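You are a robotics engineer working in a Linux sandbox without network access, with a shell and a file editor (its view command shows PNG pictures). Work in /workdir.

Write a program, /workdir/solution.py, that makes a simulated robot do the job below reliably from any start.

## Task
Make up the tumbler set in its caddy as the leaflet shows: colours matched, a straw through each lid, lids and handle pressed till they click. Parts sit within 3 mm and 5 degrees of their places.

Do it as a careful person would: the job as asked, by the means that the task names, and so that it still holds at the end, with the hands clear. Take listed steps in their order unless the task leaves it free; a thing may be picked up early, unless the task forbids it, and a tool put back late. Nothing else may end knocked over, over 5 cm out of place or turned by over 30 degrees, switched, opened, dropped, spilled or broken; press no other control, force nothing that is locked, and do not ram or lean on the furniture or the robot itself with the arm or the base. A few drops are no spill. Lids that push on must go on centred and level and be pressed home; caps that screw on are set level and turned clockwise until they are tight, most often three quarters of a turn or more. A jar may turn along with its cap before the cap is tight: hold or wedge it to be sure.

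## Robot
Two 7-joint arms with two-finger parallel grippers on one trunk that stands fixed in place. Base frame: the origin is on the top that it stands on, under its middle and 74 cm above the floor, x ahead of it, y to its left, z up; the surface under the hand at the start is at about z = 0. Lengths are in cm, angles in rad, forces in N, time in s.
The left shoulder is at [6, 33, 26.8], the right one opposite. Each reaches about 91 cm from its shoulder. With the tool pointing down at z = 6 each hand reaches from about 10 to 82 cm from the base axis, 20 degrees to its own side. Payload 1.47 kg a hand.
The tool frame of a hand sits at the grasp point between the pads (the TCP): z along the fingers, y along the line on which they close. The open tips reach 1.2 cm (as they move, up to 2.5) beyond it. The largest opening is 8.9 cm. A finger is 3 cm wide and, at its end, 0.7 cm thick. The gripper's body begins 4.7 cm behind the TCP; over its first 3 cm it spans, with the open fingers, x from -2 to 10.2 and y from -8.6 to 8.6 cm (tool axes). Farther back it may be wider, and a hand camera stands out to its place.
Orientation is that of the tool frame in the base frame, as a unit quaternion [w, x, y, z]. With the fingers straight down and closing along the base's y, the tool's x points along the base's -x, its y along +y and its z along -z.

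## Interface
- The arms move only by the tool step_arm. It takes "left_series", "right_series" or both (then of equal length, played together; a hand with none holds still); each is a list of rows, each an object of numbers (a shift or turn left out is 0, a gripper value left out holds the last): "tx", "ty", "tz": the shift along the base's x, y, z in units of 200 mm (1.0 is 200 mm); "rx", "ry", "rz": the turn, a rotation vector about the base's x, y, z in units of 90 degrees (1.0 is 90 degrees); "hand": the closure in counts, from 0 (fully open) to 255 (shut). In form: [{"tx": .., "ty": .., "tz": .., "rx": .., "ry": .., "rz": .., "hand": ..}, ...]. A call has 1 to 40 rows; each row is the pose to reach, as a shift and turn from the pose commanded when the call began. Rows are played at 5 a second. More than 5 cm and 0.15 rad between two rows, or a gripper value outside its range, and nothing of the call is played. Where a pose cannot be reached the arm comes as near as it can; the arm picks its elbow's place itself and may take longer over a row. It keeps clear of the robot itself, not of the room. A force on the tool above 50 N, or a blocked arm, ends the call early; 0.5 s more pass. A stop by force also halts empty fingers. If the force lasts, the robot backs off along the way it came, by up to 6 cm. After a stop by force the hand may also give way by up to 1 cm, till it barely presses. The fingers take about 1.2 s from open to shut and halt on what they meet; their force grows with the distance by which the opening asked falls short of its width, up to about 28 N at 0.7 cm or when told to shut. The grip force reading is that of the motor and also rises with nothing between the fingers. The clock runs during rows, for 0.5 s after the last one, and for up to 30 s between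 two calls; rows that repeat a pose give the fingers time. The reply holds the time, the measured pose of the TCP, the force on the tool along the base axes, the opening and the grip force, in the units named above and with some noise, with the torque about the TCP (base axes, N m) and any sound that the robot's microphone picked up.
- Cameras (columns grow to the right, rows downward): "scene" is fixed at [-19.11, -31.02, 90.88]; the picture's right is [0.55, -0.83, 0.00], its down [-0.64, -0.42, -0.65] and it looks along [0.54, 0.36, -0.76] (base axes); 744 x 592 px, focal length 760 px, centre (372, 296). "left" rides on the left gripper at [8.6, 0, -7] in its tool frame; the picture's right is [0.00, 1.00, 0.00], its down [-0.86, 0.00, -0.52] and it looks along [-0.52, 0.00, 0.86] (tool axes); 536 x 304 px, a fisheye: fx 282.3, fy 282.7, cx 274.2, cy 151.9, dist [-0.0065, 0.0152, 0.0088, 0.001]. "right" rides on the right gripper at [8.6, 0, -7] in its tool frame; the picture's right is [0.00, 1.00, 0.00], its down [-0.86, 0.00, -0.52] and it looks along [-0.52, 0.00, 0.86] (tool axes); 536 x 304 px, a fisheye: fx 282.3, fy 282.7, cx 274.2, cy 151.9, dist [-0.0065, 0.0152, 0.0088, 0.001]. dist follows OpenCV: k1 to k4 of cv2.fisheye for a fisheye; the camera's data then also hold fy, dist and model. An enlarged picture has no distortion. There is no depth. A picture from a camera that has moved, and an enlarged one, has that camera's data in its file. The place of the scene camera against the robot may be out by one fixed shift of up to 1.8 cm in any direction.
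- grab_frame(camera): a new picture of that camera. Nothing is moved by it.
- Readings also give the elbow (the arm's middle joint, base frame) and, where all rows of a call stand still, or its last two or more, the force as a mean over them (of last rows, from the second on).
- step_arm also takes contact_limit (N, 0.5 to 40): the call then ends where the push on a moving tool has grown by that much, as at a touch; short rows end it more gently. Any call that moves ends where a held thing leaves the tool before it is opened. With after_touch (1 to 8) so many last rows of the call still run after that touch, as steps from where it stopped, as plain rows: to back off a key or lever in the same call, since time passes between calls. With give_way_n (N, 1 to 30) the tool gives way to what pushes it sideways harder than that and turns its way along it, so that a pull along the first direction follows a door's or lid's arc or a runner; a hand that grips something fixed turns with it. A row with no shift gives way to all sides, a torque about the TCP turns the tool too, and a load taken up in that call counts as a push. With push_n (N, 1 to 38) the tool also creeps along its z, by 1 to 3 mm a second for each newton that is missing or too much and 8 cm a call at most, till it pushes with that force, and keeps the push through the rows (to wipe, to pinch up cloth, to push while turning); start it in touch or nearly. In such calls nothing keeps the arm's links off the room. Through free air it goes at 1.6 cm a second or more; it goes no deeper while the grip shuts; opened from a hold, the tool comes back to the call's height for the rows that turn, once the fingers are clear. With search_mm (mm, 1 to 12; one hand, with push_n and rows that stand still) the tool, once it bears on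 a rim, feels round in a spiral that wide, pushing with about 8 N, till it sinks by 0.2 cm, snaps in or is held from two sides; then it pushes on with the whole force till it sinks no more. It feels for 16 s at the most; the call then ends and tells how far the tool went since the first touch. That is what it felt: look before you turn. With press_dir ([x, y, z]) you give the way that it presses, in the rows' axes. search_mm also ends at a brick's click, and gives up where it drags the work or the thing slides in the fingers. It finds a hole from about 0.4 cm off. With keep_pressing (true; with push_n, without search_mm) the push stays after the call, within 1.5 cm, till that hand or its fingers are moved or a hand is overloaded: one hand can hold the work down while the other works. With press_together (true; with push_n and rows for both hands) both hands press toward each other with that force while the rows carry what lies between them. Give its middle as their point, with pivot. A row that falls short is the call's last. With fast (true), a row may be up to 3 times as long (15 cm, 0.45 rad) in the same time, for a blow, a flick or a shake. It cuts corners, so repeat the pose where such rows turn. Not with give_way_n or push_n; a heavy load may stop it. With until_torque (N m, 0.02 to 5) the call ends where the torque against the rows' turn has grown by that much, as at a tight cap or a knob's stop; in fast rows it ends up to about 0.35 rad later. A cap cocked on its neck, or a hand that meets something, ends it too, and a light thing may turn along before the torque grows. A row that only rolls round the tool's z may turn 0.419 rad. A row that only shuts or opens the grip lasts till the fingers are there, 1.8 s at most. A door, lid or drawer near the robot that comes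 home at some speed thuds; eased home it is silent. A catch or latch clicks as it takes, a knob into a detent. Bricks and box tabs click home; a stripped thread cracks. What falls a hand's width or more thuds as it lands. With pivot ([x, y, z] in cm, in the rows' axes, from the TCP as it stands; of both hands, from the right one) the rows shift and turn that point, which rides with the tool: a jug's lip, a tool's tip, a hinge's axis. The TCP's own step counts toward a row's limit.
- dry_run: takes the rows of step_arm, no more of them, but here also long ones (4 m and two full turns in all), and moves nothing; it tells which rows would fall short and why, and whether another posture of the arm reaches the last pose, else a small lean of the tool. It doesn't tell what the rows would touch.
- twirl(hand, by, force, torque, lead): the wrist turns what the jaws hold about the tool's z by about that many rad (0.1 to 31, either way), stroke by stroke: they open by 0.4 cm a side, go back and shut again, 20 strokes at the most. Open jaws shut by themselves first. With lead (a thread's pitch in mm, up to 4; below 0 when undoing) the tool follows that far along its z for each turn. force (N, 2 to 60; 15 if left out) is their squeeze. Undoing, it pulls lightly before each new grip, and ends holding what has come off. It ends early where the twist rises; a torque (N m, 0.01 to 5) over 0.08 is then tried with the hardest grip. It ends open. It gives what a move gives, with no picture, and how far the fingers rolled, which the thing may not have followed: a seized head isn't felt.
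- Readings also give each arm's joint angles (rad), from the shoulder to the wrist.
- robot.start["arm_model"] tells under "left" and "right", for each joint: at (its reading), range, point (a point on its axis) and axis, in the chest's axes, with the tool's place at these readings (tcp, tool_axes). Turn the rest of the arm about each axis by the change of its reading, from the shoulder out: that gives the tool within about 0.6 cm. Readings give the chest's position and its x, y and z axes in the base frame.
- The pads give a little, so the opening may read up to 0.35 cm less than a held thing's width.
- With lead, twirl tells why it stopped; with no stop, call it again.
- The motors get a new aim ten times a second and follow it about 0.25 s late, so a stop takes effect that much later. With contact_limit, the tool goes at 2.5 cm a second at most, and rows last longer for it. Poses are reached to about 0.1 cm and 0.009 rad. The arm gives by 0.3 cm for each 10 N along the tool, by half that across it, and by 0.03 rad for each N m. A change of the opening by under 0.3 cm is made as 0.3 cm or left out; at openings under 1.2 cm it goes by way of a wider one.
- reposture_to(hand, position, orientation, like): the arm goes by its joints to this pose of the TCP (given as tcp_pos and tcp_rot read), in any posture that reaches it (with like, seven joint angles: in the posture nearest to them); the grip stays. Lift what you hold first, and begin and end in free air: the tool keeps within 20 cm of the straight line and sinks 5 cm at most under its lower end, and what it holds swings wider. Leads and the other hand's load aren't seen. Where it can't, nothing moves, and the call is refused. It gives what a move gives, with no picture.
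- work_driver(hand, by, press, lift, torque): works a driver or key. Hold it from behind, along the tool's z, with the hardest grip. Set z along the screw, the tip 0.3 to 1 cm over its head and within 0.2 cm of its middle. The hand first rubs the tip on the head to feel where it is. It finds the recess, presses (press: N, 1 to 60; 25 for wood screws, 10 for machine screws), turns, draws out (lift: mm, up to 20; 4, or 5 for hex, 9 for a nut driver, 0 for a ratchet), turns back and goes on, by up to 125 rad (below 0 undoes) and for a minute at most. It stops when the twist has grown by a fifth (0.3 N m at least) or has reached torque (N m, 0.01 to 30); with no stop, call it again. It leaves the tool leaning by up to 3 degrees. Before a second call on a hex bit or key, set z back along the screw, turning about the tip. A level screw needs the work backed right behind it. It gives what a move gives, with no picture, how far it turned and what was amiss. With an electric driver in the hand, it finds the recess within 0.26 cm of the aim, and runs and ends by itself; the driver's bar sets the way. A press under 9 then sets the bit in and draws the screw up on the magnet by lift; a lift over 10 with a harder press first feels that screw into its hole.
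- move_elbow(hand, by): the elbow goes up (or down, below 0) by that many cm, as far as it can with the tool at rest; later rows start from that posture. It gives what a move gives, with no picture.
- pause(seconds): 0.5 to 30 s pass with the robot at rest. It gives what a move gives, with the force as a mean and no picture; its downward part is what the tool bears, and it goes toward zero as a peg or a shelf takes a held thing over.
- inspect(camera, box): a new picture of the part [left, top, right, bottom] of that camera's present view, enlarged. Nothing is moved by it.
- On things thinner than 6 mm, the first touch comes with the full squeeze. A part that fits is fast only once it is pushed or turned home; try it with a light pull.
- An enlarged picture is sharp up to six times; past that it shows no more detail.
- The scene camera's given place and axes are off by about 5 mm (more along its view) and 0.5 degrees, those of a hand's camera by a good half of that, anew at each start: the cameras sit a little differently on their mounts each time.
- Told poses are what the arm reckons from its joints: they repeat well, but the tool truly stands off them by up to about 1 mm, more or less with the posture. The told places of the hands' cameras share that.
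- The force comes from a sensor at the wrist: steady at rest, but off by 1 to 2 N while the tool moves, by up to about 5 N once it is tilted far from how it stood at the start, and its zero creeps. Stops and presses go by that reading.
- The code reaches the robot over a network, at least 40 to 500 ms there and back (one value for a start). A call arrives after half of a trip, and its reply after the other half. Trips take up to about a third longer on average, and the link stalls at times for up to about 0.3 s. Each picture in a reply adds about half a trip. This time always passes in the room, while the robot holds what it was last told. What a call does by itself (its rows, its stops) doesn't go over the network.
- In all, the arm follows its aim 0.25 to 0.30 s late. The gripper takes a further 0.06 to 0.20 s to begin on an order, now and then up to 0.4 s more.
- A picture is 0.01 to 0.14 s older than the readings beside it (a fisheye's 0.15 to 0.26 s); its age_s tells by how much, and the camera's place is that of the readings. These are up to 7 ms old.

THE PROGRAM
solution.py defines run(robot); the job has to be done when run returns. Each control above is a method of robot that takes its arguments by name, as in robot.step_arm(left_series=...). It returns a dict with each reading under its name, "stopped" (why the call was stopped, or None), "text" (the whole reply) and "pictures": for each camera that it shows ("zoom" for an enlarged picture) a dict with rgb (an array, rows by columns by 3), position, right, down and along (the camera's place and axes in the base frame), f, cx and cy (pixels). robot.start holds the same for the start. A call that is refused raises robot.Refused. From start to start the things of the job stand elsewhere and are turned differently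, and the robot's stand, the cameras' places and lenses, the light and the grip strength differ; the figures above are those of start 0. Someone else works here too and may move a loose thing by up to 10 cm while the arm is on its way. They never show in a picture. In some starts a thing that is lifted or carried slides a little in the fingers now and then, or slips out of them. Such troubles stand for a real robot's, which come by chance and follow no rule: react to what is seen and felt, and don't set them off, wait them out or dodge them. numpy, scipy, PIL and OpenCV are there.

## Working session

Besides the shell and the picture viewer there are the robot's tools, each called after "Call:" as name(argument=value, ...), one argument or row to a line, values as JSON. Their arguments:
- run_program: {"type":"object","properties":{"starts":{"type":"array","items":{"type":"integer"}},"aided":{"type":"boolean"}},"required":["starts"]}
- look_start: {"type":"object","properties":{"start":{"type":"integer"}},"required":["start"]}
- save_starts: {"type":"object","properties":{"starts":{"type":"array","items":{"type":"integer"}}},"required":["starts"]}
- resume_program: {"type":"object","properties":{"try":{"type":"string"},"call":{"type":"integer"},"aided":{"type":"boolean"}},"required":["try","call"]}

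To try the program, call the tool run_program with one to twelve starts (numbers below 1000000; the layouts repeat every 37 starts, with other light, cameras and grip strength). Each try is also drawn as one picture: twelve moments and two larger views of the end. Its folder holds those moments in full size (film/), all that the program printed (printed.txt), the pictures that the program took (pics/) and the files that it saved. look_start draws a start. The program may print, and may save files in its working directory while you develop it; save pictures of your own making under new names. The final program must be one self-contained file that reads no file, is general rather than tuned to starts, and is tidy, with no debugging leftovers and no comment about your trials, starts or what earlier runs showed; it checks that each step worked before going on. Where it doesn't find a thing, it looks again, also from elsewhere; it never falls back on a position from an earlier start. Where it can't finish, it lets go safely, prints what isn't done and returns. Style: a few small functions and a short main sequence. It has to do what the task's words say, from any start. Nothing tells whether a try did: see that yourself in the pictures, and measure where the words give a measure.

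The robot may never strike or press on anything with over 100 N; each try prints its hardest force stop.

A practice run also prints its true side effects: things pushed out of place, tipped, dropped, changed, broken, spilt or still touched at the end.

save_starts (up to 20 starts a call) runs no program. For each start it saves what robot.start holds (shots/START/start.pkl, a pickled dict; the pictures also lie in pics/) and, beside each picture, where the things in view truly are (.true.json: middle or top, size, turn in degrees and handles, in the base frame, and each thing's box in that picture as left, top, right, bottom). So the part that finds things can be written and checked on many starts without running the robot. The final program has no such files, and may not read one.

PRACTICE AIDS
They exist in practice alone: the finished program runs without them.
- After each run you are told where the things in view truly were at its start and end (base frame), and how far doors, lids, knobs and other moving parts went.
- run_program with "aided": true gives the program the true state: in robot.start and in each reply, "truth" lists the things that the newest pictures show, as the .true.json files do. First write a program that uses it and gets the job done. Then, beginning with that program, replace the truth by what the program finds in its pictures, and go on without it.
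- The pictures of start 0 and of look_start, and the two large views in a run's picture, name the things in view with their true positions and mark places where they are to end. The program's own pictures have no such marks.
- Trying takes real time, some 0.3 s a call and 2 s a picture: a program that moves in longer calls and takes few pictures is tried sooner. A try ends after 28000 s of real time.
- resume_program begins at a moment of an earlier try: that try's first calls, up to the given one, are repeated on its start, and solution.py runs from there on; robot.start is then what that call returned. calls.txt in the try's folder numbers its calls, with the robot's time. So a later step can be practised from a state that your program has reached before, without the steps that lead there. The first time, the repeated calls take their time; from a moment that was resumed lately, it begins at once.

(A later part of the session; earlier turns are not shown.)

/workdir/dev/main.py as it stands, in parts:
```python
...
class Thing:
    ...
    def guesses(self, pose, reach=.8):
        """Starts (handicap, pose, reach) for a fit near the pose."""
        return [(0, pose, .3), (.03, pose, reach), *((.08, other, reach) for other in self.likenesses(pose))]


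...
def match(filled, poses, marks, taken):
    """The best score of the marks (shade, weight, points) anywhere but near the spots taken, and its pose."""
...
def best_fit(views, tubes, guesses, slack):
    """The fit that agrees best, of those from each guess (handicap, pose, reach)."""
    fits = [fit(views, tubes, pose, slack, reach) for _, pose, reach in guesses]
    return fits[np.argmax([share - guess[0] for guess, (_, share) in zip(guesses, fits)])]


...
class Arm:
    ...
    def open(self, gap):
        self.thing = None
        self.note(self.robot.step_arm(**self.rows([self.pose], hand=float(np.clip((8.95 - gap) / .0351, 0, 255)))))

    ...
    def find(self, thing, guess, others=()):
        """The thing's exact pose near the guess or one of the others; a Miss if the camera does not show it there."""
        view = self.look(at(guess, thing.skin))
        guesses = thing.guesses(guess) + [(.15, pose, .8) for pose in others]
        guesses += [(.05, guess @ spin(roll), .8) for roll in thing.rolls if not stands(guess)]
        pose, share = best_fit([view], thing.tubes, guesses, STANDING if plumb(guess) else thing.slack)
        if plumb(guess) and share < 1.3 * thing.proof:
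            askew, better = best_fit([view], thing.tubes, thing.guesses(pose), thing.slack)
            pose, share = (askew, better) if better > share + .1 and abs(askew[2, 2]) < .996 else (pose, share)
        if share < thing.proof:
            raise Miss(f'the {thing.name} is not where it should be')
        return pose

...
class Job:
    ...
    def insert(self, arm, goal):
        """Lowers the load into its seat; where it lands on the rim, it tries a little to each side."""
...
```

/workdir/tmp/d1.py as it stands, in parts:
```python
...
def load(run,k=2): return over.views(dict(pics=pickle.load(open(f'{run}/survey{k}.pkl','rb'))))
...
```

View /workdir/tmp/a.png

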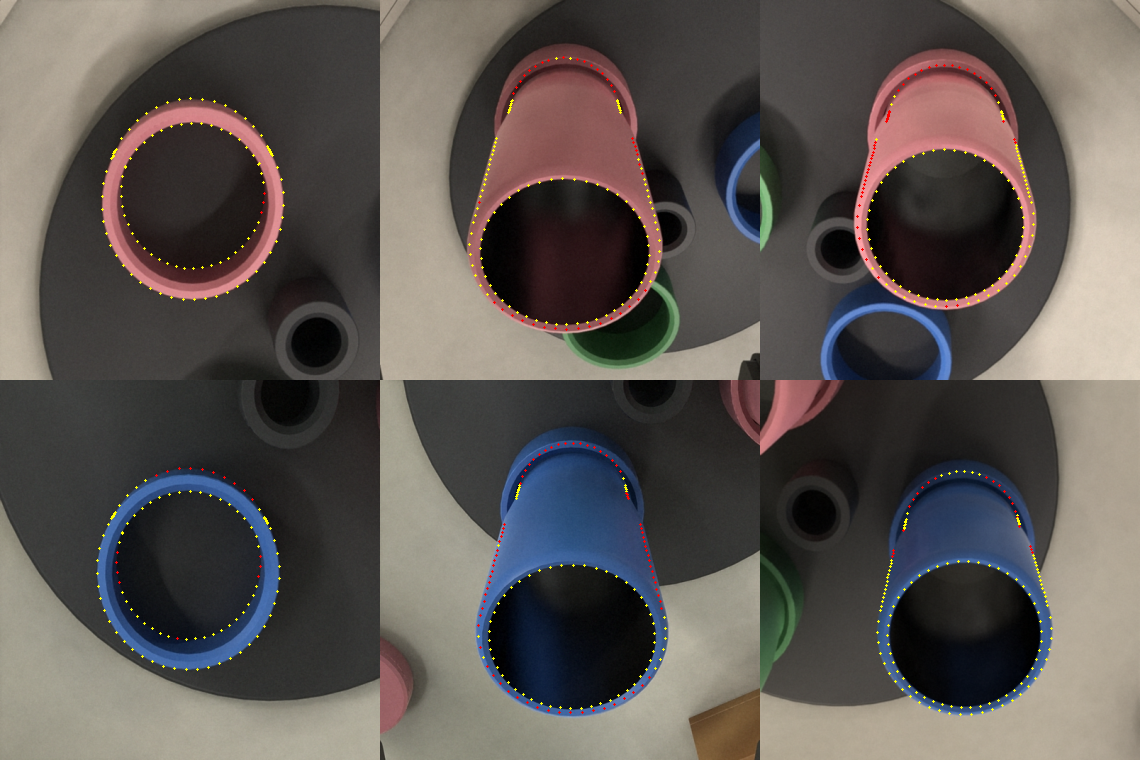

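View /workdir/runs/046_start2009/film.png

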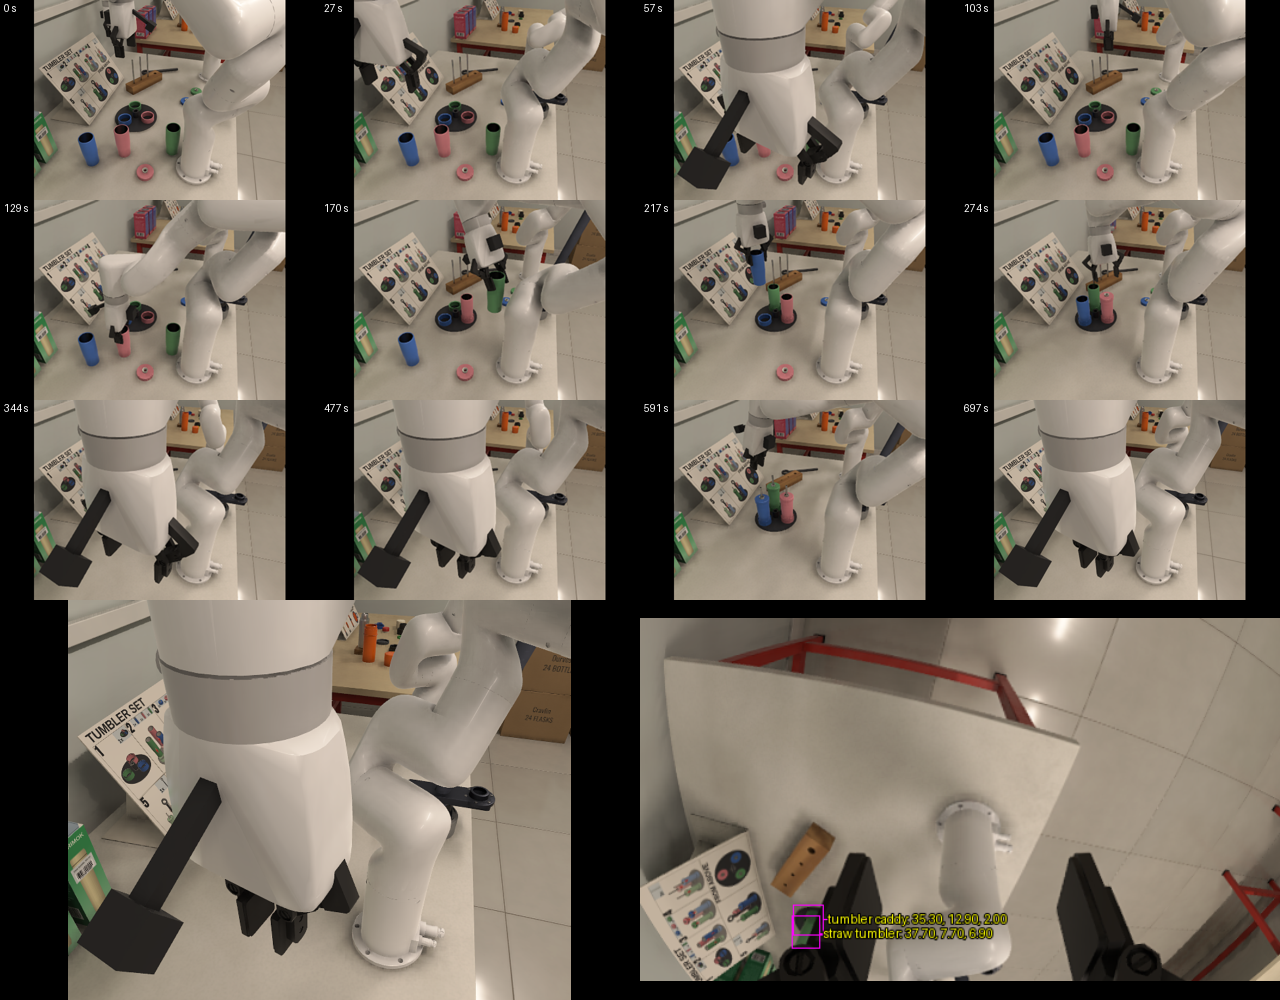

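```bash
cd /workdir && python3 - <<'E'
import glob,re,numpy as np
out=[]
for f in sorted(glob.glob('runs/0[34]*/log.txt')):
    if int(f[5:8])<34: continue
    cur='';qs=[];last=None
    for l in open(f):
        m=re.match(r'\s*\d+\s+\d+ (pick|press) (.*)',l)
        if m: cur=m.group(2).strip()
        m=re.match(r'\s*(\d+)\s+\d+\s+fit#\d+ (confirm|place) q([\d.]+) d\[(.*?)\] t\[(.*?)\]',l)
        if m:
            key=(m.group(1),m.group(2))
            if key!=last and ('tumbler' in cur or 'lid' in cur): qs.append((float(m.group(3)),m.group(2),cur))
            last=key
    if qs: out.append((sorted(qs)[:3],f[5:-8]))
out.sort()
print(len(out),'runs')
for q,f in out[:14]: print(f,q)
print(np.percentile([q[0][0] for q,_ in out],[10,25,50,75]))
E
```

```text
57 runs
036_start3 [(0.16, 'confirm', 'green tumbler'), (0.71, 'confirm', 'blue tumbler'), (0.76, 'confirm', 'green tumbler')]
037_start29 [(0.19, 'confirm', 'green lid'), (0.58, 'place', 'pink lid'), (0.67, 'place', 'green lid')]
037_start17 [(0.27, 'confirm', 'pink lid'), (0.59, 'confirm', 'pink tumbler'), (0.64, 'confirm', 'blue tumbler')]
037_start21 [(0.28, 'confirm', 'blue lid'), (0.67, 'place', 'green lid'), (0.74, 'place', 'blue lid')]
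037_start4 [(0.29, 'confirm', 'blue lid'), (0.65, 'place', 'green lid'), (0.66, 'confirm', 'blue tumbler')]
036_start14 [(0.53, 'confirm', 'green tumbler'), (0.79, 'confirm', 'green tumbler'), (0.8, 'confirm', 'blue tumbler')]
040_start75 [(0.54, 'confirm', 'pink tumbler'), (0.56, 'confirm', 'green tumbler'), (0.59, 'confirm', 'blue tumbler')]
040_start79 [(0.54, 'confirm', 'pink tumbler'), (0.6, 'place', 'blue lid'), (0.61, 'confirm', 'blue tumbler')]
042_start75 [(0.55, 'confirm', 'green tumbler'), (0.55, 'confirm', 'pink tumbler'), (0.56, 'confirm', 'blue tumbler')]
042_start112 [(0.55, 'place', 'blue lid'), (0.62, 'place', 'green lid'), (0.63, 'place', 'pink lid')]
042_start38 [(0.57, 'confirm', 'pink tumbler'), (0.59, 'confirm', 'green tumbler'), (0.61, 'place', 'pink lid')]
037_start6 [(0.57, 'place', 'green lid'), (0.7, 'place', 'pink lid'), (0.75, 'confirm', 'green lid')]
043_start127 [(0.58, 'confirm', 'pink tumbler'), (0.6, 'place', 'green lid'), (0.64, 'place', 'pink lid')]
040_start94 [(0.58, 'place', 'blue lid'), (0.62, 'place', 'green lid'), (0.64, 'confirm', 'green tumbler')]
[0.536 0.59  0.64  0.68 ]
```

```bash
cd /workdir && python3 - <<'E'
s=open('dev/main.py').read()
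old='''            askew, better = best_fit([view], thing.tubes, thing.guesses(pose), thing.slack)
            pose, share = (askew, better) if better > share + .1 and abs(askew[2, 2]) < .996 else (pose, share)
'''
new='''            freed, better = best_fit([view], thing.tubes, thing.guesses(pose), thing.slack)
            if better > share + .1 and abs(freed[2, 2]) < .996:
                pose, share = freed, better
            elif norm((freed - pose)[:3, 3]) < .6:      # upright, and only seen a little too near or far
                share = max(share, better / 1.5)
'''
assert s.count(old)==1
open('dev/main.py','w').write(s.replace(old,new))
E
cat > tmp/flip.py <<'E'
import sys,glob,pickle; sys.path.insert(0,'/workdir/tmp')
from over import *
n=0;flips=[];rej=0;low=[]
for path in sorted(glob.glob('/workdir/runs/0[34]*/fits.pkl')):
    if int(path[14:17])<34: continue
    F=pickle.load(open(path,'rb'))
    for a,b in zip(F,F[1:]):
        if a['who'] in('confirm','place','pick') and b['who']==a['who'] and tuple(a['slack'])==M.STANDING and tuple(b['slack'])!=M.STANDING and a['pics'][0][0]['position']==b['pics'][0][0]['position']:
            n+=1; proof=.3 if tuple(b['slack'])==M.LOOSE else .5
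            tilted=b['q']>a['q']+.1 and abs(b['out'][2,2])<.996
            near=M.norm((b['out']-a['out'])[:3,3])<.6
            old=b['q'] if tilted else a['q']; new=old if tilted or not near else max(old,b['q']/1.5)
            if old<proof<=new: flips.append((path[14:-9],a['n'],a['who'],round(a['q'],2),round(b['q'],2)))
            if old<proof and new<proof: rej+=1
            if proof==.5 and .5<=a['q']<.6 and not tilted: low.append((round(a['q'],2),round(b['q'],2),round(M.norm((b['out']-a['out'])[:3,3]),2)))
print(n,'second fits;',rej,'still rejected; newly accepted:',flips); print([tuple(map(float,l)) for l in low])
E
python3 tmp/flip.py
```

```text
Traceback (most recent call last):
  File "/workdir/tmp/flip.py", line 8, in <module>
    if a['who'] in('confirm','place','pick') and b['who']==a['who'] and tuple(a['slack'])==M.STANDING and tuple(b['slack'])!=M.STANDING and a['pics'][0][0]['position']==b['pics'][0][0]['position']:
                                                                                                                                            ^^^^^^^^^^^^^^^^^^^^^^^^^^^^^^^^^^^^^^^^^^^^^^^^^^^^^^^^
ValueError: The truth value of an array with more than one element is ambiguous. Use a.any() or a.all()
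```

```bash
cd /workdir && sed -i "s/a\['pics'\]\[0\]\[0\]\['position'\]==b\['pics'\]\[0\]\[0\]\['position'\]/np.allclose(a['pics'][0][0]['position'],b['pics'][0][0]['position'])/" tmp/flip.py && python3 tmp/flip.py
```

```text
74 second fits; 10 still rejected; newly accepted: []
[(0.59, 0.9, 0.82), (0.55, 0.81, 0.28), (0.6, 0.9, 0.62), (0.59, 0.85, 0.45), (0.59, 0.92, 0.89), (0.54, 0.92, 0.42), (0.56, 0.93, 0.41), (0.59, 0.87, 0.44), (0.54, 0.94, 0.42), (0.54, 0.86, 0.4), (0.58, 0.87, 0.6), (0.55, 0.83, 0.44), (0.57, 0.92, 0.44), (0.59, 0.93, 0.43), (0.55, 0.9, 0.46), (0.55, 0.93, 0.42), (0.56, 0.85, 0.47), (0.6, 0.84, 0.51), (0.58, 0.9, 0.35), (0.58, 0.84, 0.39)]
```

```bash
cd /workdir && cp dev/main.py dev/main_047.py && cp dev/main.py solution.py && python3 -c "import solution" && awk 'length>120' solution.py; diff solution.py dev/main_046.py
```

```text
647,651c647,648
<             freed, better = best_fit([view], thing.tubes, thing.guesses(pose), thing.slack)
<             if better > share + .1 and abs(freed[2, 2]) < .996:
<                 pose, share = freed, better
<             elif norm((freed - pose)[:3, 3]) < .6:      # upright, and only seen a little too near or far
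<                 share = max(share, better / 1.5)
---
>             askew, better = best_fit([view], thing.tubes, thing.guesses(pose), thing.slack)
>             pose, share = (askew, better) if better > share + .1 and abs(askew[2, 2]) < .996 else (pose, share)
```

Call:
run_program(
  starts=[2013,2014,2015,2016,2017,2018,2019,2020,2021,2022,2023,2024],
)

```text
start 2013: the program ran to its end; ended at 638 s after 356 calls; force stops 0; side effects: none; picture: runs/047_start2013/film.png
truly, at the start (base frame, cm): tumbler caddy middle [36.7, 16.3, 2.0], turned -82.0 degrees; straw tumbler middle [23.1, 37.4, 6.3], turned 63.0 degrees; steel straw middle [43.5, -9.4, 9.4], turned -115.0 degrees; straw tumbler middle [9.9, 15.0, 6.3], turned -145.0 degrees; steel straw middle [41.4, -13.9, 9.4], turned -115.0 degrees; straw tumbler middle [27.1, 50.8, 6.3], turned -118.0 degrees; steel straw middle [39.2, -18.4, 9.4], turned -115.0 degrees; straw lid middle [17.5, 6.7, 1.1], turned 4.0 degrees; straw lid middle [18.7, 27.1, 1.1], turned 1.0 degrees; straw lid middle [32.3, 33.9, 1.1], turned -81.0 degrees; caddy handle middle [34.2, 2.7, 0.8], turned -59.0 degrees; straw block middle [40.3, -16.2, 2.3], turned -115.0 degrees; tumbler leaflet middle [61.8, 4.5, 13.3], turned -88.0 degrees; tumbler box middle [60.9, 42.3, 9.5], turned -90.0 degrees
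truly, at the end (base frame, cm): tumbler caddy middle [36.7, 16.4, 2.0], turned -82.0 degrees; straw tumbler middle [33.1, 21.0, 6.9], turned -4.0 degrees; steel straw middle [42.5, 17.3, 10.0], turned -60.0 degrees; straw tumbler middle [42.5, 17.2, 6.9], turned -137.0 degrees; steel straw middle [33.2, 21.0, 10.0], turned -92.0 degrees; straw tumbler middle [34.6, 11.0, 6.9], turned 175.0 degrees; steel straw middle [34.6, 11.0, 10.0], turned -94.0 degrees; straw lid middle [33.1, 21.0, 13.2], turned 25.0 degrees; straw lid middle [42.5, 17.2, 13.2], turned -6.0 degrees; straw lid middle [34.6, 11.0, 13.2], turned -90.0 degrees; caddy handle middle [36.7, 16.4, 12.2], turned 98.0 degrees
The set is made up.

start 2014: the program ran to its end; ended at 891 s after 403 calls; force stops 0; side effects: none; picture: runs/047_start2014/film.png
truly, at the start (base frame, cm): tumbler caddy middle [27.4, 14.3, 2.0], turned -94.0 degrees; straw tumbler middle [29.4, 54.7, 6.3], turned -152.0 degrees; steel straw middle [28.6, -6.0, 9.4], turned -94.0 degrees; straw tumbler middle [16.1, 47.0, 6.3], turned -167.0 degrees; steel straw middle [28.2, -11.0, 9.4], turned -94.0 degrees; straw tumbler middle [23.2, 29.5, 6.3], turned -163.0 degrees; steel straw middle [27.9, -16.0, 9.4], turned -94.0 degrees; straw lid middle [14.6, -3.0, 1.1], turned 129.0 degrees; straw lid middle [7.3, 21.2, 1.1], turned 1.0 degrees; straw lid middle [31.9, 39.2, 1.1], turned -73.0 degrees; caddy handle middle [44.2, -25.2, 0.8], turned -44.0 degrees; tumbler leaflet middle [52.7, 11.8, 13.3], turned -80.0 degrees; straw block middle [28.1, -13.5, 2.3], turned -94.0 degrees; tumbler box middle [55.9, 47.3, 9.5], turned -90.0 degrees; tumbler box middle [65.0, 47.3, 9.5], turned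 -93.0 degrees; tumbler box middle [55.9, 56.2, 9.5], turned -91.0 degrees
truly, at the end (base frame, cm): tumbler caddy middle [27.7, 14.4, 2.0], turned -94.0 degrees; straw tumbler middle [25.2, 19.6, 6.9], turned 130.0 degrees; steel straw middle [25.3, 19.6, 10.0], turned -82.0 degrees; straw tumbler middle [33.5, 14.0, 6.9], turned 159.0 degrees; steel straw middle [24.5, 9.6, 10.0], turned -65.0 degrees; straw tumbler middle [24.4, 9.6, 6.9], turned 148.0 degrees; steel straw middle [33.6, 14.0, 10.0], turned -50.0 degrees; straw lid middle [25.2, 19.6, 13.2], turned 156.0 degrees; straw lid middle [33.5, 14.0, 13.2], turned 44.0 degrees; straw lid middle [24.4, 9.6, 13.2], turned -118.0 degrees; caddy handle middle [27.7, 14.4, 12.2], turned 86.0 degrees
Trouble: the handle is not where it should be
The set is made up.

start 2015: the program ran to its end; ended at 905 s after 437 calls; force stops 0; side effects: none; picture: runs/047_start2015/film.png
truly, at the start (base frame, cm): tumbler caddy middle [27.0, 6.2, 2.0], turned -85.0 degrees; straw tumbler middle [32.4, 31.4, 6.3], turned 178.0 degrees; steel straw middle [22.5, -10.9, 9.4], turned -71.0 degrees; straw tumbler middle [23.6, 25.4, 6.3], turned -113.0 degrees; steel straw middle [24.2, -15.6, 9.4], turned -71.0 degrees; straw tumbler middle [35.1, 41.9, 6.3], turned 15.0 degrees; steel straw middle [25.8, -20.3, 9.4], turned -71.0 degrees; straw lid middle [7.9, -13.8, 1.1], turned 48.0 degrees; straw lid middle [20.3, 35.3, 1.1], turned 132.0 degrees; straw lid middle [3.9, 11.9, 1.1], turned -56.0 degrees; caddy handle middle [35.1, -24.0, 0.8], turned 8.0 degrees; tumbler leaflet middle [53.9, -3.8, 13.3], turned -82.0 degrees; tumbler box middle [55.9, 37.3, 9.5], turned -90.0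 degrees; tumbler box middle [65.0, 37.3, 9.5], turned -93.0 degrees; straw block middle [25.0, -18.0, 2.3], turned -71.0 degrees; tumbler box middle [55.9, 46.2, 9.5], turned -91.0 degrees
truly, at the end (base frame, cm): tumbler caddy middle [26.8, 6.3, 2.0], turned -85.0 degrees; straw tumbler middle [23.5, 11.1, 6.9], turned 124.0 degrees; steel straw middle [24.2, 1.0, 10.0], turned -51.0 degrees; straw tumbler middle [32.6, 6.8, 6.9], turned -124.0 degrees; steel straw middle [32.5, 6.8, 10.0], turned -96.0 degrees; straw tumbler middle [24.3, 1.0, 6.9], turned -26.0 degrees; steel straw middle [23.4, 11.1, 10.0], turned -33.0 degrees; straw lid middle [23.5, 11.1, 13.2], turned 24.0 degrees; straw lid middle [32.5, 6.8, 13.2], turned 93.0 degrees; straw lid middle [24.3, 1.0, 13.2], turned -111.0 degrees; caddy handle middle [26.8, 6.3, 12.2], turned 94.0 degrees
Trouble: the green lid sits askew
The set is made up.

start 2016: the program ran to its end; ended at 753 s after 377 calls; force stops 0; side effects: none; picture: runs/047_start2016/film.png
truly, at the start (base frame, cm): tumbler caddy middle [33.7, -1.3, 2.0], turned -84.0 degrees; straw tumbler middle [11.6, 2.3, 6.3], turned 117.0 degrees; steel straw middle [40.1, -21.1, 9.4], turned -69.0 degrees; straw tumbler middle [34.7, 27.0, 6.3], turned 133.0 degrees; steel straw middle [41.8, -25.8, 9.4], turned -69.0 degrees; straw tumbler middle [24.6, 14.6, 6.3], turned 56.0 degrees; steel straw middle [43.6, -30.4, 9.4], turned -69.0 degrees; straw lid middle [21.3, -24.3, 1.1], turned -125.0 degrees; straw lid middle [11.0, 19.1, 1.1], turned 157.0 degrees; straw lid middle [41.3, 17.7, 1.1], turned -93.0 degrees; caddy handle middle [31.2, -29.8, 0.8], turned -3.0 degrees; straw block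 middle [42.7, -28.1, 2.3], turned -69.0 degrees; tumbler leaflet middle [63.0, 1.1, 13.3], turned -91.0 degrees; tumbler box middle [60.9, 32.3, 9.5], turned -90.0 degrees
truly, at the end (base frame, cm): tumbler caddy middle [33.2, -1.2, 2.0], turned -84.0 degrees; straw tumbler middle [29.8, 3.5, 6.9], turned 107.0 degrees; steel straw middle [38.8, -0.6, 10.0], turned 13.0 degrees; straw tumbler middle [38.9, -0.6, 6.9], turned 109.0 degrees; steel straw middle [30.7, -6.6, 10.0], turned -25.0 degrees; straw tumbler middle [30.8, -6.5, 6.9], turned 33.0 degrees; steel straw middle [29.6, 3.5, 10.0], turned 33.0 degrees; straw lid middle [29.8, 3.5, 13.2], turned -92.0 degrees; straw lid middle [38.9, -0.6, 13.2], turned 133.0 degrees; straw lid middle [30.8, -6.5, 13.2], turned -72.0 degrees; caddy handle middle [33.2, -1.2, 12.2], turned 97.0 degrees
The set is made up.

start 2017: the program ran to its end; ended at 662 s after 370 calls; force stops 0; side effects: none; picture: runs/047_start2017/film.png
truly, at the start (base frame, cm): tumbler caddy middle [32.7, 1.0, 2.0], turned -84.0 degrees; straw tumbler middle [33.0, 33.2, 6.3], turned 5.0 degrees; steel straw middle [33.5, -18.0, 9.4], turned -90.0 degrees; straw tumbler middle [12.4, 12.3, 6.3], turned -51.0 degrees; steel straw middle [33.5, -23.0, 9.4], turned -90.0 degrees; straw tumbler middle [47.5, 29.1, 6.3], turned 99.0 degrees; steel straw middle [33.5, -28.0, 9.4], turned -90.0 degrees; straw lid middle [23.8, -35.5, 1.1], turned -125.0 degrees; straw lid middle [19.0, 31.8, 1.1], turned -153.0 degrees; straw lid middle [32.4, 17.5, 1.1], turned -165.0 degrees; caddy handle middle [43.8, -22.0, 0.8], turned -176.0 degrees; straw block middle [33.5, -25.5, 2.3], turned -90.0 degrees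; tumbler leaflet middle [60.3, -8.0, 13.3], turned -84.0 degrees; tumbler box middle [60.9, 32.3, 9.5], turned -90.0 degrees
truly, at the end (base frame, cm): tumbler caddy middle [32.6, 1.1, 2.0], turned -84.0 degrees; straw tumbler middle [29.2, 5.9, 6.9], turned -45.0 degrees; steel straw middle [38.5, 1.8, 10.0], turned -100.0 degrees; straw tumbler middle [38.4, 1.8, 6.9], turned -15.0 degrees; steel straw middle [29.2, 5.9, 10.0], turned -88.0 degrees; straw tumbler middle [30.2, -4.1, 6.9], turned -15.0 degrees; steel straw middle [30.4, -4.0, 10.0], turned -54.0 degrees; straw lid middle [29.2, 5.9, 13.2], turned -30.0 degrees; straw lid middle [38.4, 1.8, 13.2], turned 108.0 degrees; straw lid middle [30.2, -4.1, 13.2], turned -144.0 degrees; caddy handle middle [32.6, 1.1, 12.2], turned 96.0 degrees
The set is made up.

start 2018: the program ran to its end; ended at 1262 s after 585 calls; force stops 0; side effects: none; picture: runs/047_start2018/film.png
truly, at the start (base frame, cm): tumbler caddy middle [34.9, 7.2, 2.0], turned -93.0 degrees; straw tumbler middle [17.7, 22.9, 6.3], turned -42.0 degrees; steel straw middle [29.9, -12.8, 9.4], turned -84.0 degrees; straw tumbler middle [47.8, 22.3, 6.3], turned -174.0 degrees; steel straw middle [30.4, -17.7, 9.4], turned -84.0 degrees; straw tumbler middle [36.4, 38.2, 6.3], turned 101.0 degrees; steel straw middle [31.0, -22.7, 9.4], turned -84.0 degrees; straw lid middle [19.4, -13.6, 1.1], turned -112.0 degrees; straw lid middle [27.6, 51.6, 1.1], turned 161.0 degrees; straw lid middle [27.3, 41.7, 1.1], turned 55.0 degrees; caddy handle middle [42.1, -7.6, 1.0], turned -168.0 degrees; straw block middle [30.7, -20.2, 2.3], turned -84.0 degrees; tumbler leaflet middle [63.2, 3.8, 13.3], turned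 -93.0 degrees; tumbler box middle [60.9, 42.3, 9.5], turned -90.0 degrees
truly, at the end (base frame, cm): tumbler caddy middle [34.7, 7.2, 2.0], turned -93.0 degrees; straw tumbler middle [32.0, 12.3, 6.9], turned -30.0 degrees; steel straw middle [31.5, 2.4, 10.0], turned -91.0 degrees; straw tumbler middle [40.5, 6.9, 6.9], turned 168.0 degrees; steel straw middle [40.4, 6.8, 10.0], turned -107.0 degrees; straw tumbler middle [31.5, 2.3, 6.9], turned 52.0 degrees; steel straw middle [32.0, 12.3, 10.0], turned -55.0 degrees; straw lid middle [32.0, 12.3, 13.2], turned 169.0 degrees; straw lid middle [40.5, 6.9, 13.2], turned 103.0 degrees; straw lid middle [31.5, 2.3, 13.2], turned 9.0 degrees; caddy handle middle [34.7, 7.2, 12.2], turned 87.0 degrees
Trouble: the green tumbler slipped out of the fingers
Trouble: the fingers missed the handle
Trouble: the fingers missed the handle
Trouble: the fingers missed the handle
Trouble: the fingers missed the handle
The set is made up.

start 2019: the program ran to its end; ended at 713 s after 363 calls; force stops 0; side effects: none; picture: runs/047_start2019/film.png
truly, at the start (base frame, cm): tumbler caddy middle [35.4, 19.8, 2.0], turned 98.0 degrees; straw tumbler middle [29.4, 44.7, 6.3], turned 31.0 degrees; steel straw middle [40.5, -11.5, 9.4], turned -77.0 degrees; straw tumbler middle [18.9, 39.8, 6.3], turned 56.0 degrees; steel straw middle [41.6, -16.3, 9.4], turned -77.0 degrees; straw tumbler middle [49.5, 55.0, 6.3], turned -134.0 degrees; steel straw middle [42.7, -21.2, 9.4], turned -77.0 degrees; straw lid middle [26.2, -7.2, 1.1], turned 20.0 degrees; straw lid middle [42.2, 39.3, 1.1], turned 29.0 degrees; straw lid middle [12.8, 8.1, 1.1], turned -177.0 degrees; caddy handle middle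 [32.9, 3.0, 0.8], turned -97.0 degrees; straw block middle [42.2, -18.8, 2.3], turned -77.0 degrees; tumbler leaflet middle [63.3, 7.8, 13.3], turned -91.0 degrees; tumbler box middle [60.9, 42.3, 9.5], turned -90.0 degrees; tumbler box middle [70.0, 42.3, 9.5], turned -93.0 degrees; tumbler box middle [60.9, 51.2, 9.5], turned -91.0 degrees
truly, at the end (base frame, cm): tumbler caddy middle [35.6, 19.9, 2.0], turned 98.0 degrees; straw tumbler middle [39.3, 15.3, 6.9], turned -19.0 degrees; steel straw middle [29.9, 19.1, 10.0], turned -65.0 degrees; straw tumbler middle [29.9, 19.1, 6.9], turned 20.0 degrees; steel straw middle [37.9, 25.3, 10.0], turned -23.0 degrees; straw tumbler middle [37.8, 25.3, 6.9], turned 101.0 degrees; steel straw middle [39.3, 15.3, 10.0], turned -23.0 degrees; straw lid middle [39.3, 15.3, 13.2], turned 43.0 degrees; straw lid middle [29.9, 19.1, 13.2], turned -21.0 degrees; straw lid middle [37.8, 25.3, 13.2], turned -123.0 degrees; caddy handle middle [35.6, 19.9, 12.2], turned 98.0 degrees
The set is made up.

start 2020: the program ran to its end; ended at 745 s after 377 calls; force stops 0; side effects: none; picture: runs/047_start2020/film.png
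truly, at the start (base frame, cm): tumbler caddy middle [38.3, 17.4, 2.0], turned -95.0 degrees; straw tumbler middle [36.9, 34.8, 6.3], turned 169.0 degrees; steel straw middle [33.5, -8.0, 9.4], turned -90.0 degrees; straw tumbler middle [22.6, 23.3, 6.3], turned 117.0 degrees; steel straw middle [33.5, -13.0, 9.4], turned -90.0 degrees; straw tumbler middle [44.7, 39.9, 6.3], turned -175.0 degrees; steel straw middle [33.5, -18.0, 9.4], turned -90.0 degrees; straw lid middle [42.8, -9.9, 1.1], turned -142.0 degrees; straw lid middle [19.5, 40.2, 1.1], turned -143.0 degrees; straw lid middle [43.9, 52.0, 1.1], turned -51.0 degrees; caddy handle middle [18.8, -14.5, 0.8], turned 26.0 degrees; straw block middle [33.5, -15.5, 2.3], turned -90.0 degrees; tumbler leaflet middle [62.4, 13.9, 13.3], turned -85.0 degrees; tumbler box middle [60.9, 42.3, 9.5], turned -90.0 degrees; tumbler box middle [60.9, 51.2, 9.5], turned -91.0 degrees; tumbler box middle [70.0, 42.3, 9.5], turned -93.0 degrees
truly, at the end (base frame, cm): tumbler caddy middle [38.4, 17.6, 2.0], turned -96.0 degrees; straw tumbler middle [36.1, 22.9, 6.9], turned 148.0 degrees; steel straw middle [35.0, 13.0, 10.0], turned -63.0 degrees; straw tumbler middle [44.2, 17.0, 6.9], turned 36.0 degrees; steel straw middle [36.0, 23.0, 10.0], turned -35.0 degrees; straw tumbler middle [35.0, 13.0, 6.9], turned 90.0 degrees; steel straw middle [44.2, 17.1, 10.0], turned -51.0 degrees; straw lid middle [36.1, 22.9, 13.2], turned -31.0 degrees; straw lid middle [44.2, 17.0, 13.2], turned 77.0 degrees; straw lid middle [35.0, 13.0, 13.2], turned -147.0 degrees; caddy handle middle [38.4, 17.6, 12.2], turned 84.0 degrees
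The set is made up.

start 2021: the program ran to its end; ended at 748 s after 414 calls; force stops 0; side effects: none; picture: runs/047_start2021/film.png
truly, at the start (base frame, cm): tumbler caddy middle [25.1, -1.3, 2.0], turned -91.0 degrees; straw tumbler middle [30.0, 20.8, 6.3], turned -5.0 degrees; steel straw middle [25.4, -23.7, 9.4], turned -107.0 degrees; straw tumbler middle [21.4, 25.5, 6.3], turned 124.0 degrees; steel straw middle [23.9, -28.4, 9.4], turned -107.0 degrees; straw tumbler middle [43.2, 17.3, 6.3], turned -95.0 degrees; steel straw middle [22.5, -33.2, 9.4], turned -107.0 degrees; straw lid middle [2.6, -15.2, 1.1], turned -29.0 degrees; straw lid middle [9.7, 3.9, 1.1], turned -178.0 degrees; straw lid middle [17.3, 39.3, 1.1], turned 121.0 degrees; caddy handle middle [37.0, -31.6, 0.8], turned 11.0 degrees; tumbler leaflet middle [59.4, -1.0, 13.3], turned -89.0 degrees; straw block middle [23.2, -30.8, 2.3], turned -107.0 degrees; tumbler box middle [55.9, 27.3, 9.5], turned -90.0 degrees
truly, at the end (base frame, cm): tumbler caddy middle [25.4, -1.1, 2.0], turned -91.0 degrees; straw tumbler middle [22.6, 4.0, 6.9], turned -36.0 degrees; steel straw middle [22.3, -6.2, 10.0], turned -93.0 degrees; straw tumbler middle [31.2, -1.3, 6.9], turned 125.0 degrees; steel straw middle [22.7, 3.9, 10.0], turned -92.0 degrees; straw tumbler middle [22.4, -6.1, 6.9], turned -128.0 degrees; steel straw middle [31.2, -1.4, 10.0], turned 0.0 degrees; straw lid middle [22.6, 4.0, 13.2], turned 0.0 degrees; straw lid middle [31.2, -1.3, 13.2], turned -162.0 degrees; straw lid middle [22.4, -6.1, 13.2], turned 44.0 degrees; caddy handle middle [25.4, -1.1, 12.2], turned 89.0 degrees
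Trouble: the green lid is not to be seen
The set is made up.

start 2022: the program ran to its end; ended at 717 s after 363 calls; force stops 0; side effects: none; picture: runs/047_start2022/film.png
truly, at the start (base frame, cm): tumbler caddy middle [28.7, 2.2, 2.0], turned 117.0 degrees; straw tumbler middle [46.1, 30.0, 6.3], turned 92.0 degrees; steel straw middle [37.0, -17.2, 9.4], turned -91.0 degrees; straw tumbler middle [46.6, 18.8, 6.3], turned -101.0 degrees; steel straw middle [36.9, -22.2, 9.4], turned -91.0 degrees; straw tumbler middle [42.7, 44.5, 6.3], turned 88.0 degrees; steel straw middle [36.9, -27.2, 9.4], turned -91.0 degrees; straw lid middle [18.1, -17.0, 1.1], turned 88.0 degrees; straw lid middle [37.1, 33.7, 1.1], turned -76.0 degrees; straw lid middle [18.9, 22.2, 1.1], turned -132.0 degrees; caddy handle middle [25.2, -34.0, 0.8], turned -33.0 degrees; straw block middle [36.9, -24.7, 2.3], turned -91.0 degrees; tumbler leaflet middle [61.6, 8.2, 13.3], turned -89.0 degrees
truly, at the end (base frame, cm): tumbler caddy middle [28.7, 2.4, 2.0], turned 117.0 degrees; straw tumbler middle [33.6, -0.8, 6.9], turned -167.0 degrees; steel straw middle [33.7, -0.7, 10.0], turned -71.0 degrees; straw tumbler middle [23.5, -0.2, 6.9], turned -14.0 degrees; steel straw middle [23.6, -0.2, 10.0], turned -94.0 degrees; straw tumbler middle [29.1, 8.2, 6.9], turned -35.0 degrees; steel straw middle [29.1, 8.3, 10.0], turned -35.0 degrees; straw lid middle [33.6, -0.8, 13.2], turned 103.0 degrees; straw lid middle [23.5, -0.2, 13.2], turned -155.0 degrees; straw lid middle [29.1, 8.2, 13.2], turned -136.0 degrees; caddy handle middle [28.7, 2.4, 12.2], turned 116.0 degrees
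The set is made up.

start 2023: the program ran to its end; ended at 642 s after 362 calls; force stops 0; side effects: none; picture: runs/047_start2023/film.png
truly, at the start (base frame, cm): tumbler caddy middle [32.4, 3.7, 2.0], turned 175.0 degrees; straw tumbler middle [29.3, 30.9, 6.3], turned 7.0 degrees; steel straw middle [45.4, -12.5, 9.4], turned -91.0 degrees; straw tumbler middle [26.2, 20.9, 6.3], turned -126.0 degrees; steel straw middle [45.2, -17.5, 9.4], turned -91.0 degrees; straw tumbler middle [40.3, 19.2, 6.3], turned -100.0 degrees; steel straw middle [45.1, -22.5, 9.4], turned -91.0 degrees; straw lid middle [32.3, -36.9, 1.1], turned -71.0 degrees; straw lid middle [15.8, 21.8, 1.1], turned 122.0 degrees; straw lid middle [15.9, 8.3, 1.1], turned -128.0 degrees; caddy handle middle [13.2, -12.0, 0.8], turned -159.0 degrees; straw block middle [45.2, -20.0, 2.3], turned -91.0 degrees; tumbler box middle [60.9, 32.3, 9.5], turned -90.0 degrees; tumbler leaflet middle [61.8, -5.5, 13.3], turned -94.0 degrees; tumbler box middle [60.9, 41.2, 9.5], turned -91.0 degrees; tumbler box middle [70.0, 32.3, 9.5], turned -93.0 degrees
truly, at the end (base frame, cm): tumbler caddy middle [32.4, 3.7, 2.0], turned 175.0 degrees; straw tumbler middle [37.6, 6.2, 6.9], turned -57.0 degrees; steel straw middle [37.5, 6.2, 10.0], turned -80.0 degrees; straw tumbler middle [31.9, -2.0, 6.9], turned -151.0 degrees; steel straw middle [31.8, -2.0, 10.0], turned -78.0 degrees; straw tumbler middle [27.6, 7.1, 6.9], turned -119.0 degrees; steel straw middle [27.5, 7.0, 10.0], turned -50.0 degrees; straw lid middle [37.6, 6.2, 13.2], turned -18.0 degrees; straw lid middle [31.9, -2.0, 13.2], turned 72.0 degrees; straw lid middle [27.6, 7.1, 13.2], turned -103.0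 degrees; caddy handle middle [32.4, 3.7, 12.2], turned 175.0 degrees
The set is made up.

start 2024: the program ran to its end; ended at 975 s after 422 calls; force stops 0; side effects: none; picture: runs/047_start2024/film.png
truly, at the start (base frame, cm): tumbler caddy middle [34.4, 3.1, 2.0], turned -83.0 degrees; straw tumbler middle [19.8, 32.6, 6.3], turned -2.0 degrees; steel straw middle [33.5, -13.0, 9.4], turned -90.0 degrees; straw tumbler middle [38.4, 26.8, 6.3], turned -82.0 degrees; steel straw middle [33.5, -18.0, 9.4], turned -90.0 degrees; straw tumbler middle [37.9, 38.4, 6.3], turned 131.0 degrees; steel straw middle [33.5, -23.0, 9.4], turned -90.0 degrees; straw lid middle [41.3, -25.0, 1.1], turned -91.0 degrees; straw lid middle [17.3, 6.7, 1.1], turned -113.0 degrees; straw lid middle [12.8, 22.4, 1.1], turned 58.0 degrees; caddy handle middle [13.7, -12.7, 0.8], turned 158.0 degrees; tumbler leaflet middle [60.0, -6.3, 13.3], turned -82.0 degrees; straw block middle [33.5, -20.5, 2.3], turned -90.0 degrees; tumbler box middle [60.9, 37.3, 9.5], turned -90.0 degrees; tumbler box middle [70.0, 37.3, 9.5], turned -93.0 degrees
truly, at the end (base frame, cm): tumbler caddy middle [34.4, 3.3, 2.0], turned -83.0 degrees; straw tumbler middle [31.0, 8.0, 6.9], turned -54.0 degrees; steel straw middle [30.9, 8.0, 10.0], turned -77.0 degrees; straw tumbler middle [40.2, 4.0, 6.9], turned -107.0 degrees; steel straw middle [40.2, 3.9, 10.0], turned -109.0 degrees; straw tumbler middle [32.1, -1.9, 6.9], turned 93.0 degrees; steel straw middle [32.2, -2.0, 10.0], turned -54.0 degrees; straw lid middle [31.0, 8.0, 13.2], turned -69.0 degrees; straw lid middle [40.2, 4.0, 13.2], turned -170.0 degrees; straw lid middle [32.1, -1.9, 13.2], turned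 110.0 degrees; caddy handle middle [34.4, 3.3, 12.2], turned 97.0 degrees
Trouble: the handle is not where it should be
The set is made up.
```

```bash
cd /workdir && cat > tmp/before.py <<'E'
import glob,os,sys
from PIL import Image, ImageDraw
ims=[]
for a in sys.argv[1:]:
    s,skip,n=a.split(':'); n=int(n)
    ps=sorted(glob.glob(f'/workdir/runs/{s}/pics/*.png'),key=lambda p:int(os.path.basename(p).split('_')[0]))[3:]
    k=['zoom' in p for p in ps]
    starts=[i for i in range(13,len(ps)-11) if all('left' in p for p in ps[i:i+6]) and all('right' in p for p in ps[i+6:i+12])]
    for i in starts[int(skip):]:
        for p in ps[i-n:i]:
            im=Image.open(p).convert('RGB'); w,h=im.size; im=im.crop(((w-h)//2,0,(w+h)//2,h)).resize((270,270))
            ImageDraw.Draw(im).text((5,5),p[23:].replace('/pics',''),fill='red'); ims.append(im)
sheet=Image.new('RGB',(270*6,270*((len(ims)+5)//6)))
for i,im in enumerate(ims): sheet.paste(im,(270*(i%6),270*(i//6)))
sheet.save('/workdir/tmp/c.png')
E
python3 tmp/before.py 047_start2018:1:2 047_start2014:0:3 047_start2024:0:3 047_start2015:0:3; tail -5 runs/047_start2018/calls.txt
```

```text
580 1252.0 s step_arm
581 1253.4 s step_arm
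582 1254.5 s step_arm
583 1260.1 s step_arm
584 1261.9 s step_arm
```

View /workdir/tmp/c.png

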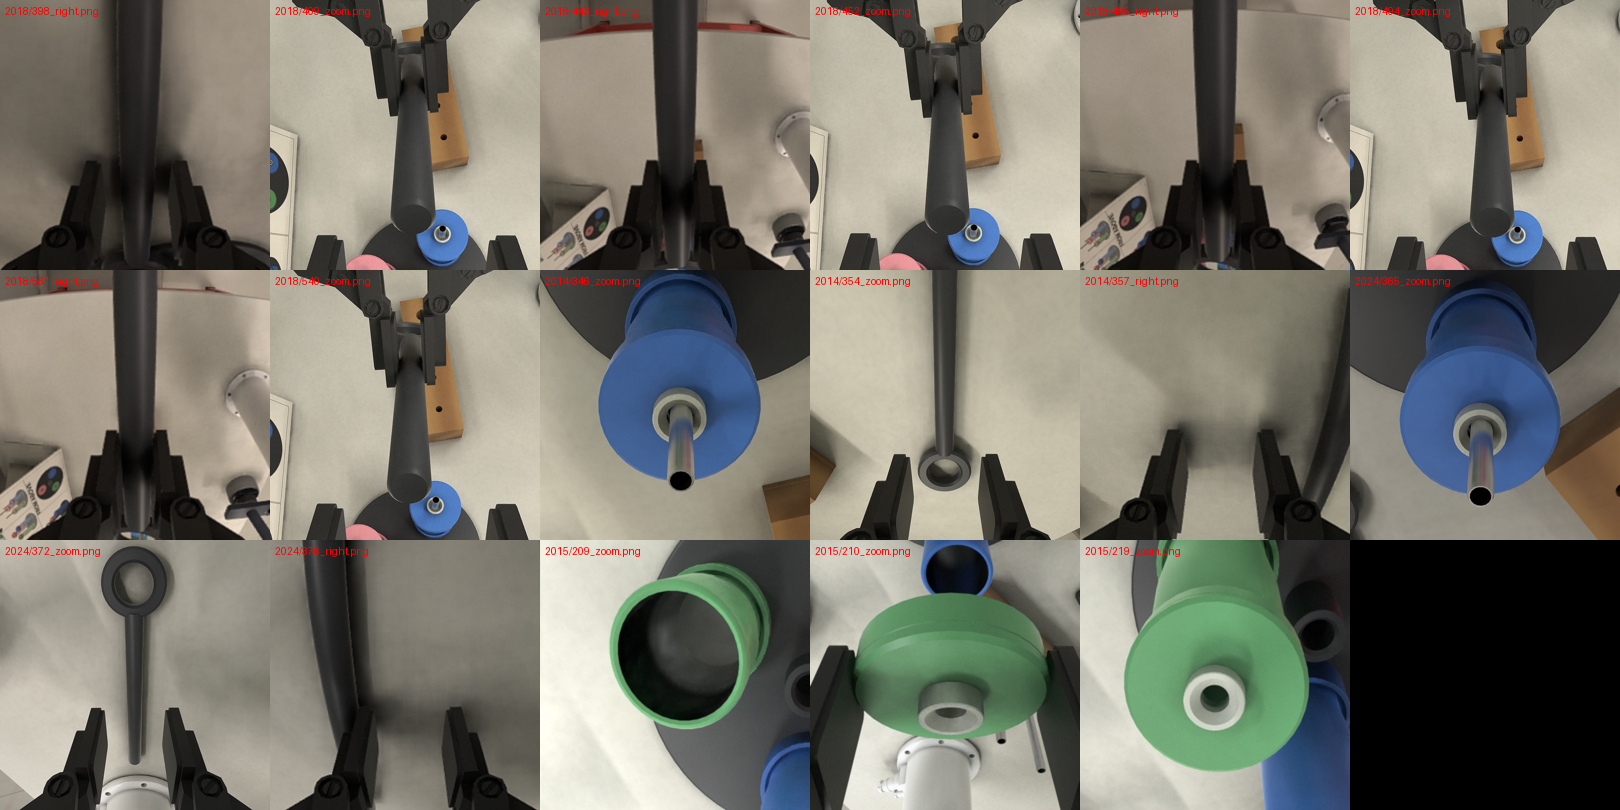

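```bash
cd /workdir && ls runs/047_start2018/pics/*.png | sed 's/.*\///' | awk -F_ '$1>385 && $1<412 || $1>540' | tr '\n' ' '; python3 - <<'E'
from PIL import Image, ImageDraw
import glob,os
R='/workdir/runs/047_start2018/pics/'
ps=sorted(glob.glob(R+'*.png'),key=lambda p:int(os.path.basename(p).split('_')[0]))
i=ps.index(R+'398_right.png')
sel=[ps[i-1],ps[3+6+2],ps[3+6+3],ps[3+6+4]]
sheet=Image.new('RGB',(1072,608))
for k,p in enumerate(sel):
    im=Image.open(p).convert('RGB'); w,h=im.size; im=im.resize((w*304//h,304)); ImageDraw.Draw(im).text((5,5),os.path.basename(p),fill='red'); sheet.paste(im,(536*(k%2),304*(k//2)))
sheet.save('/workdir/tmp/c.png')
E
```

```text
388_zoom.png 395_zoom.png 398_right.png 409_zoom.png 559_left.png 561_left.png 563_left.png 565_left.png 567_left.png 569_left.png 573_right.png 575_right.png 577_right.png 579_right.png 583_right.png 585_right.png 591_zoom.png 594_right.png 603_zoom.png 612_zoom.png 613_zoom.png 614_zoom.png 621_zoom.png 625_zoom.png 
```

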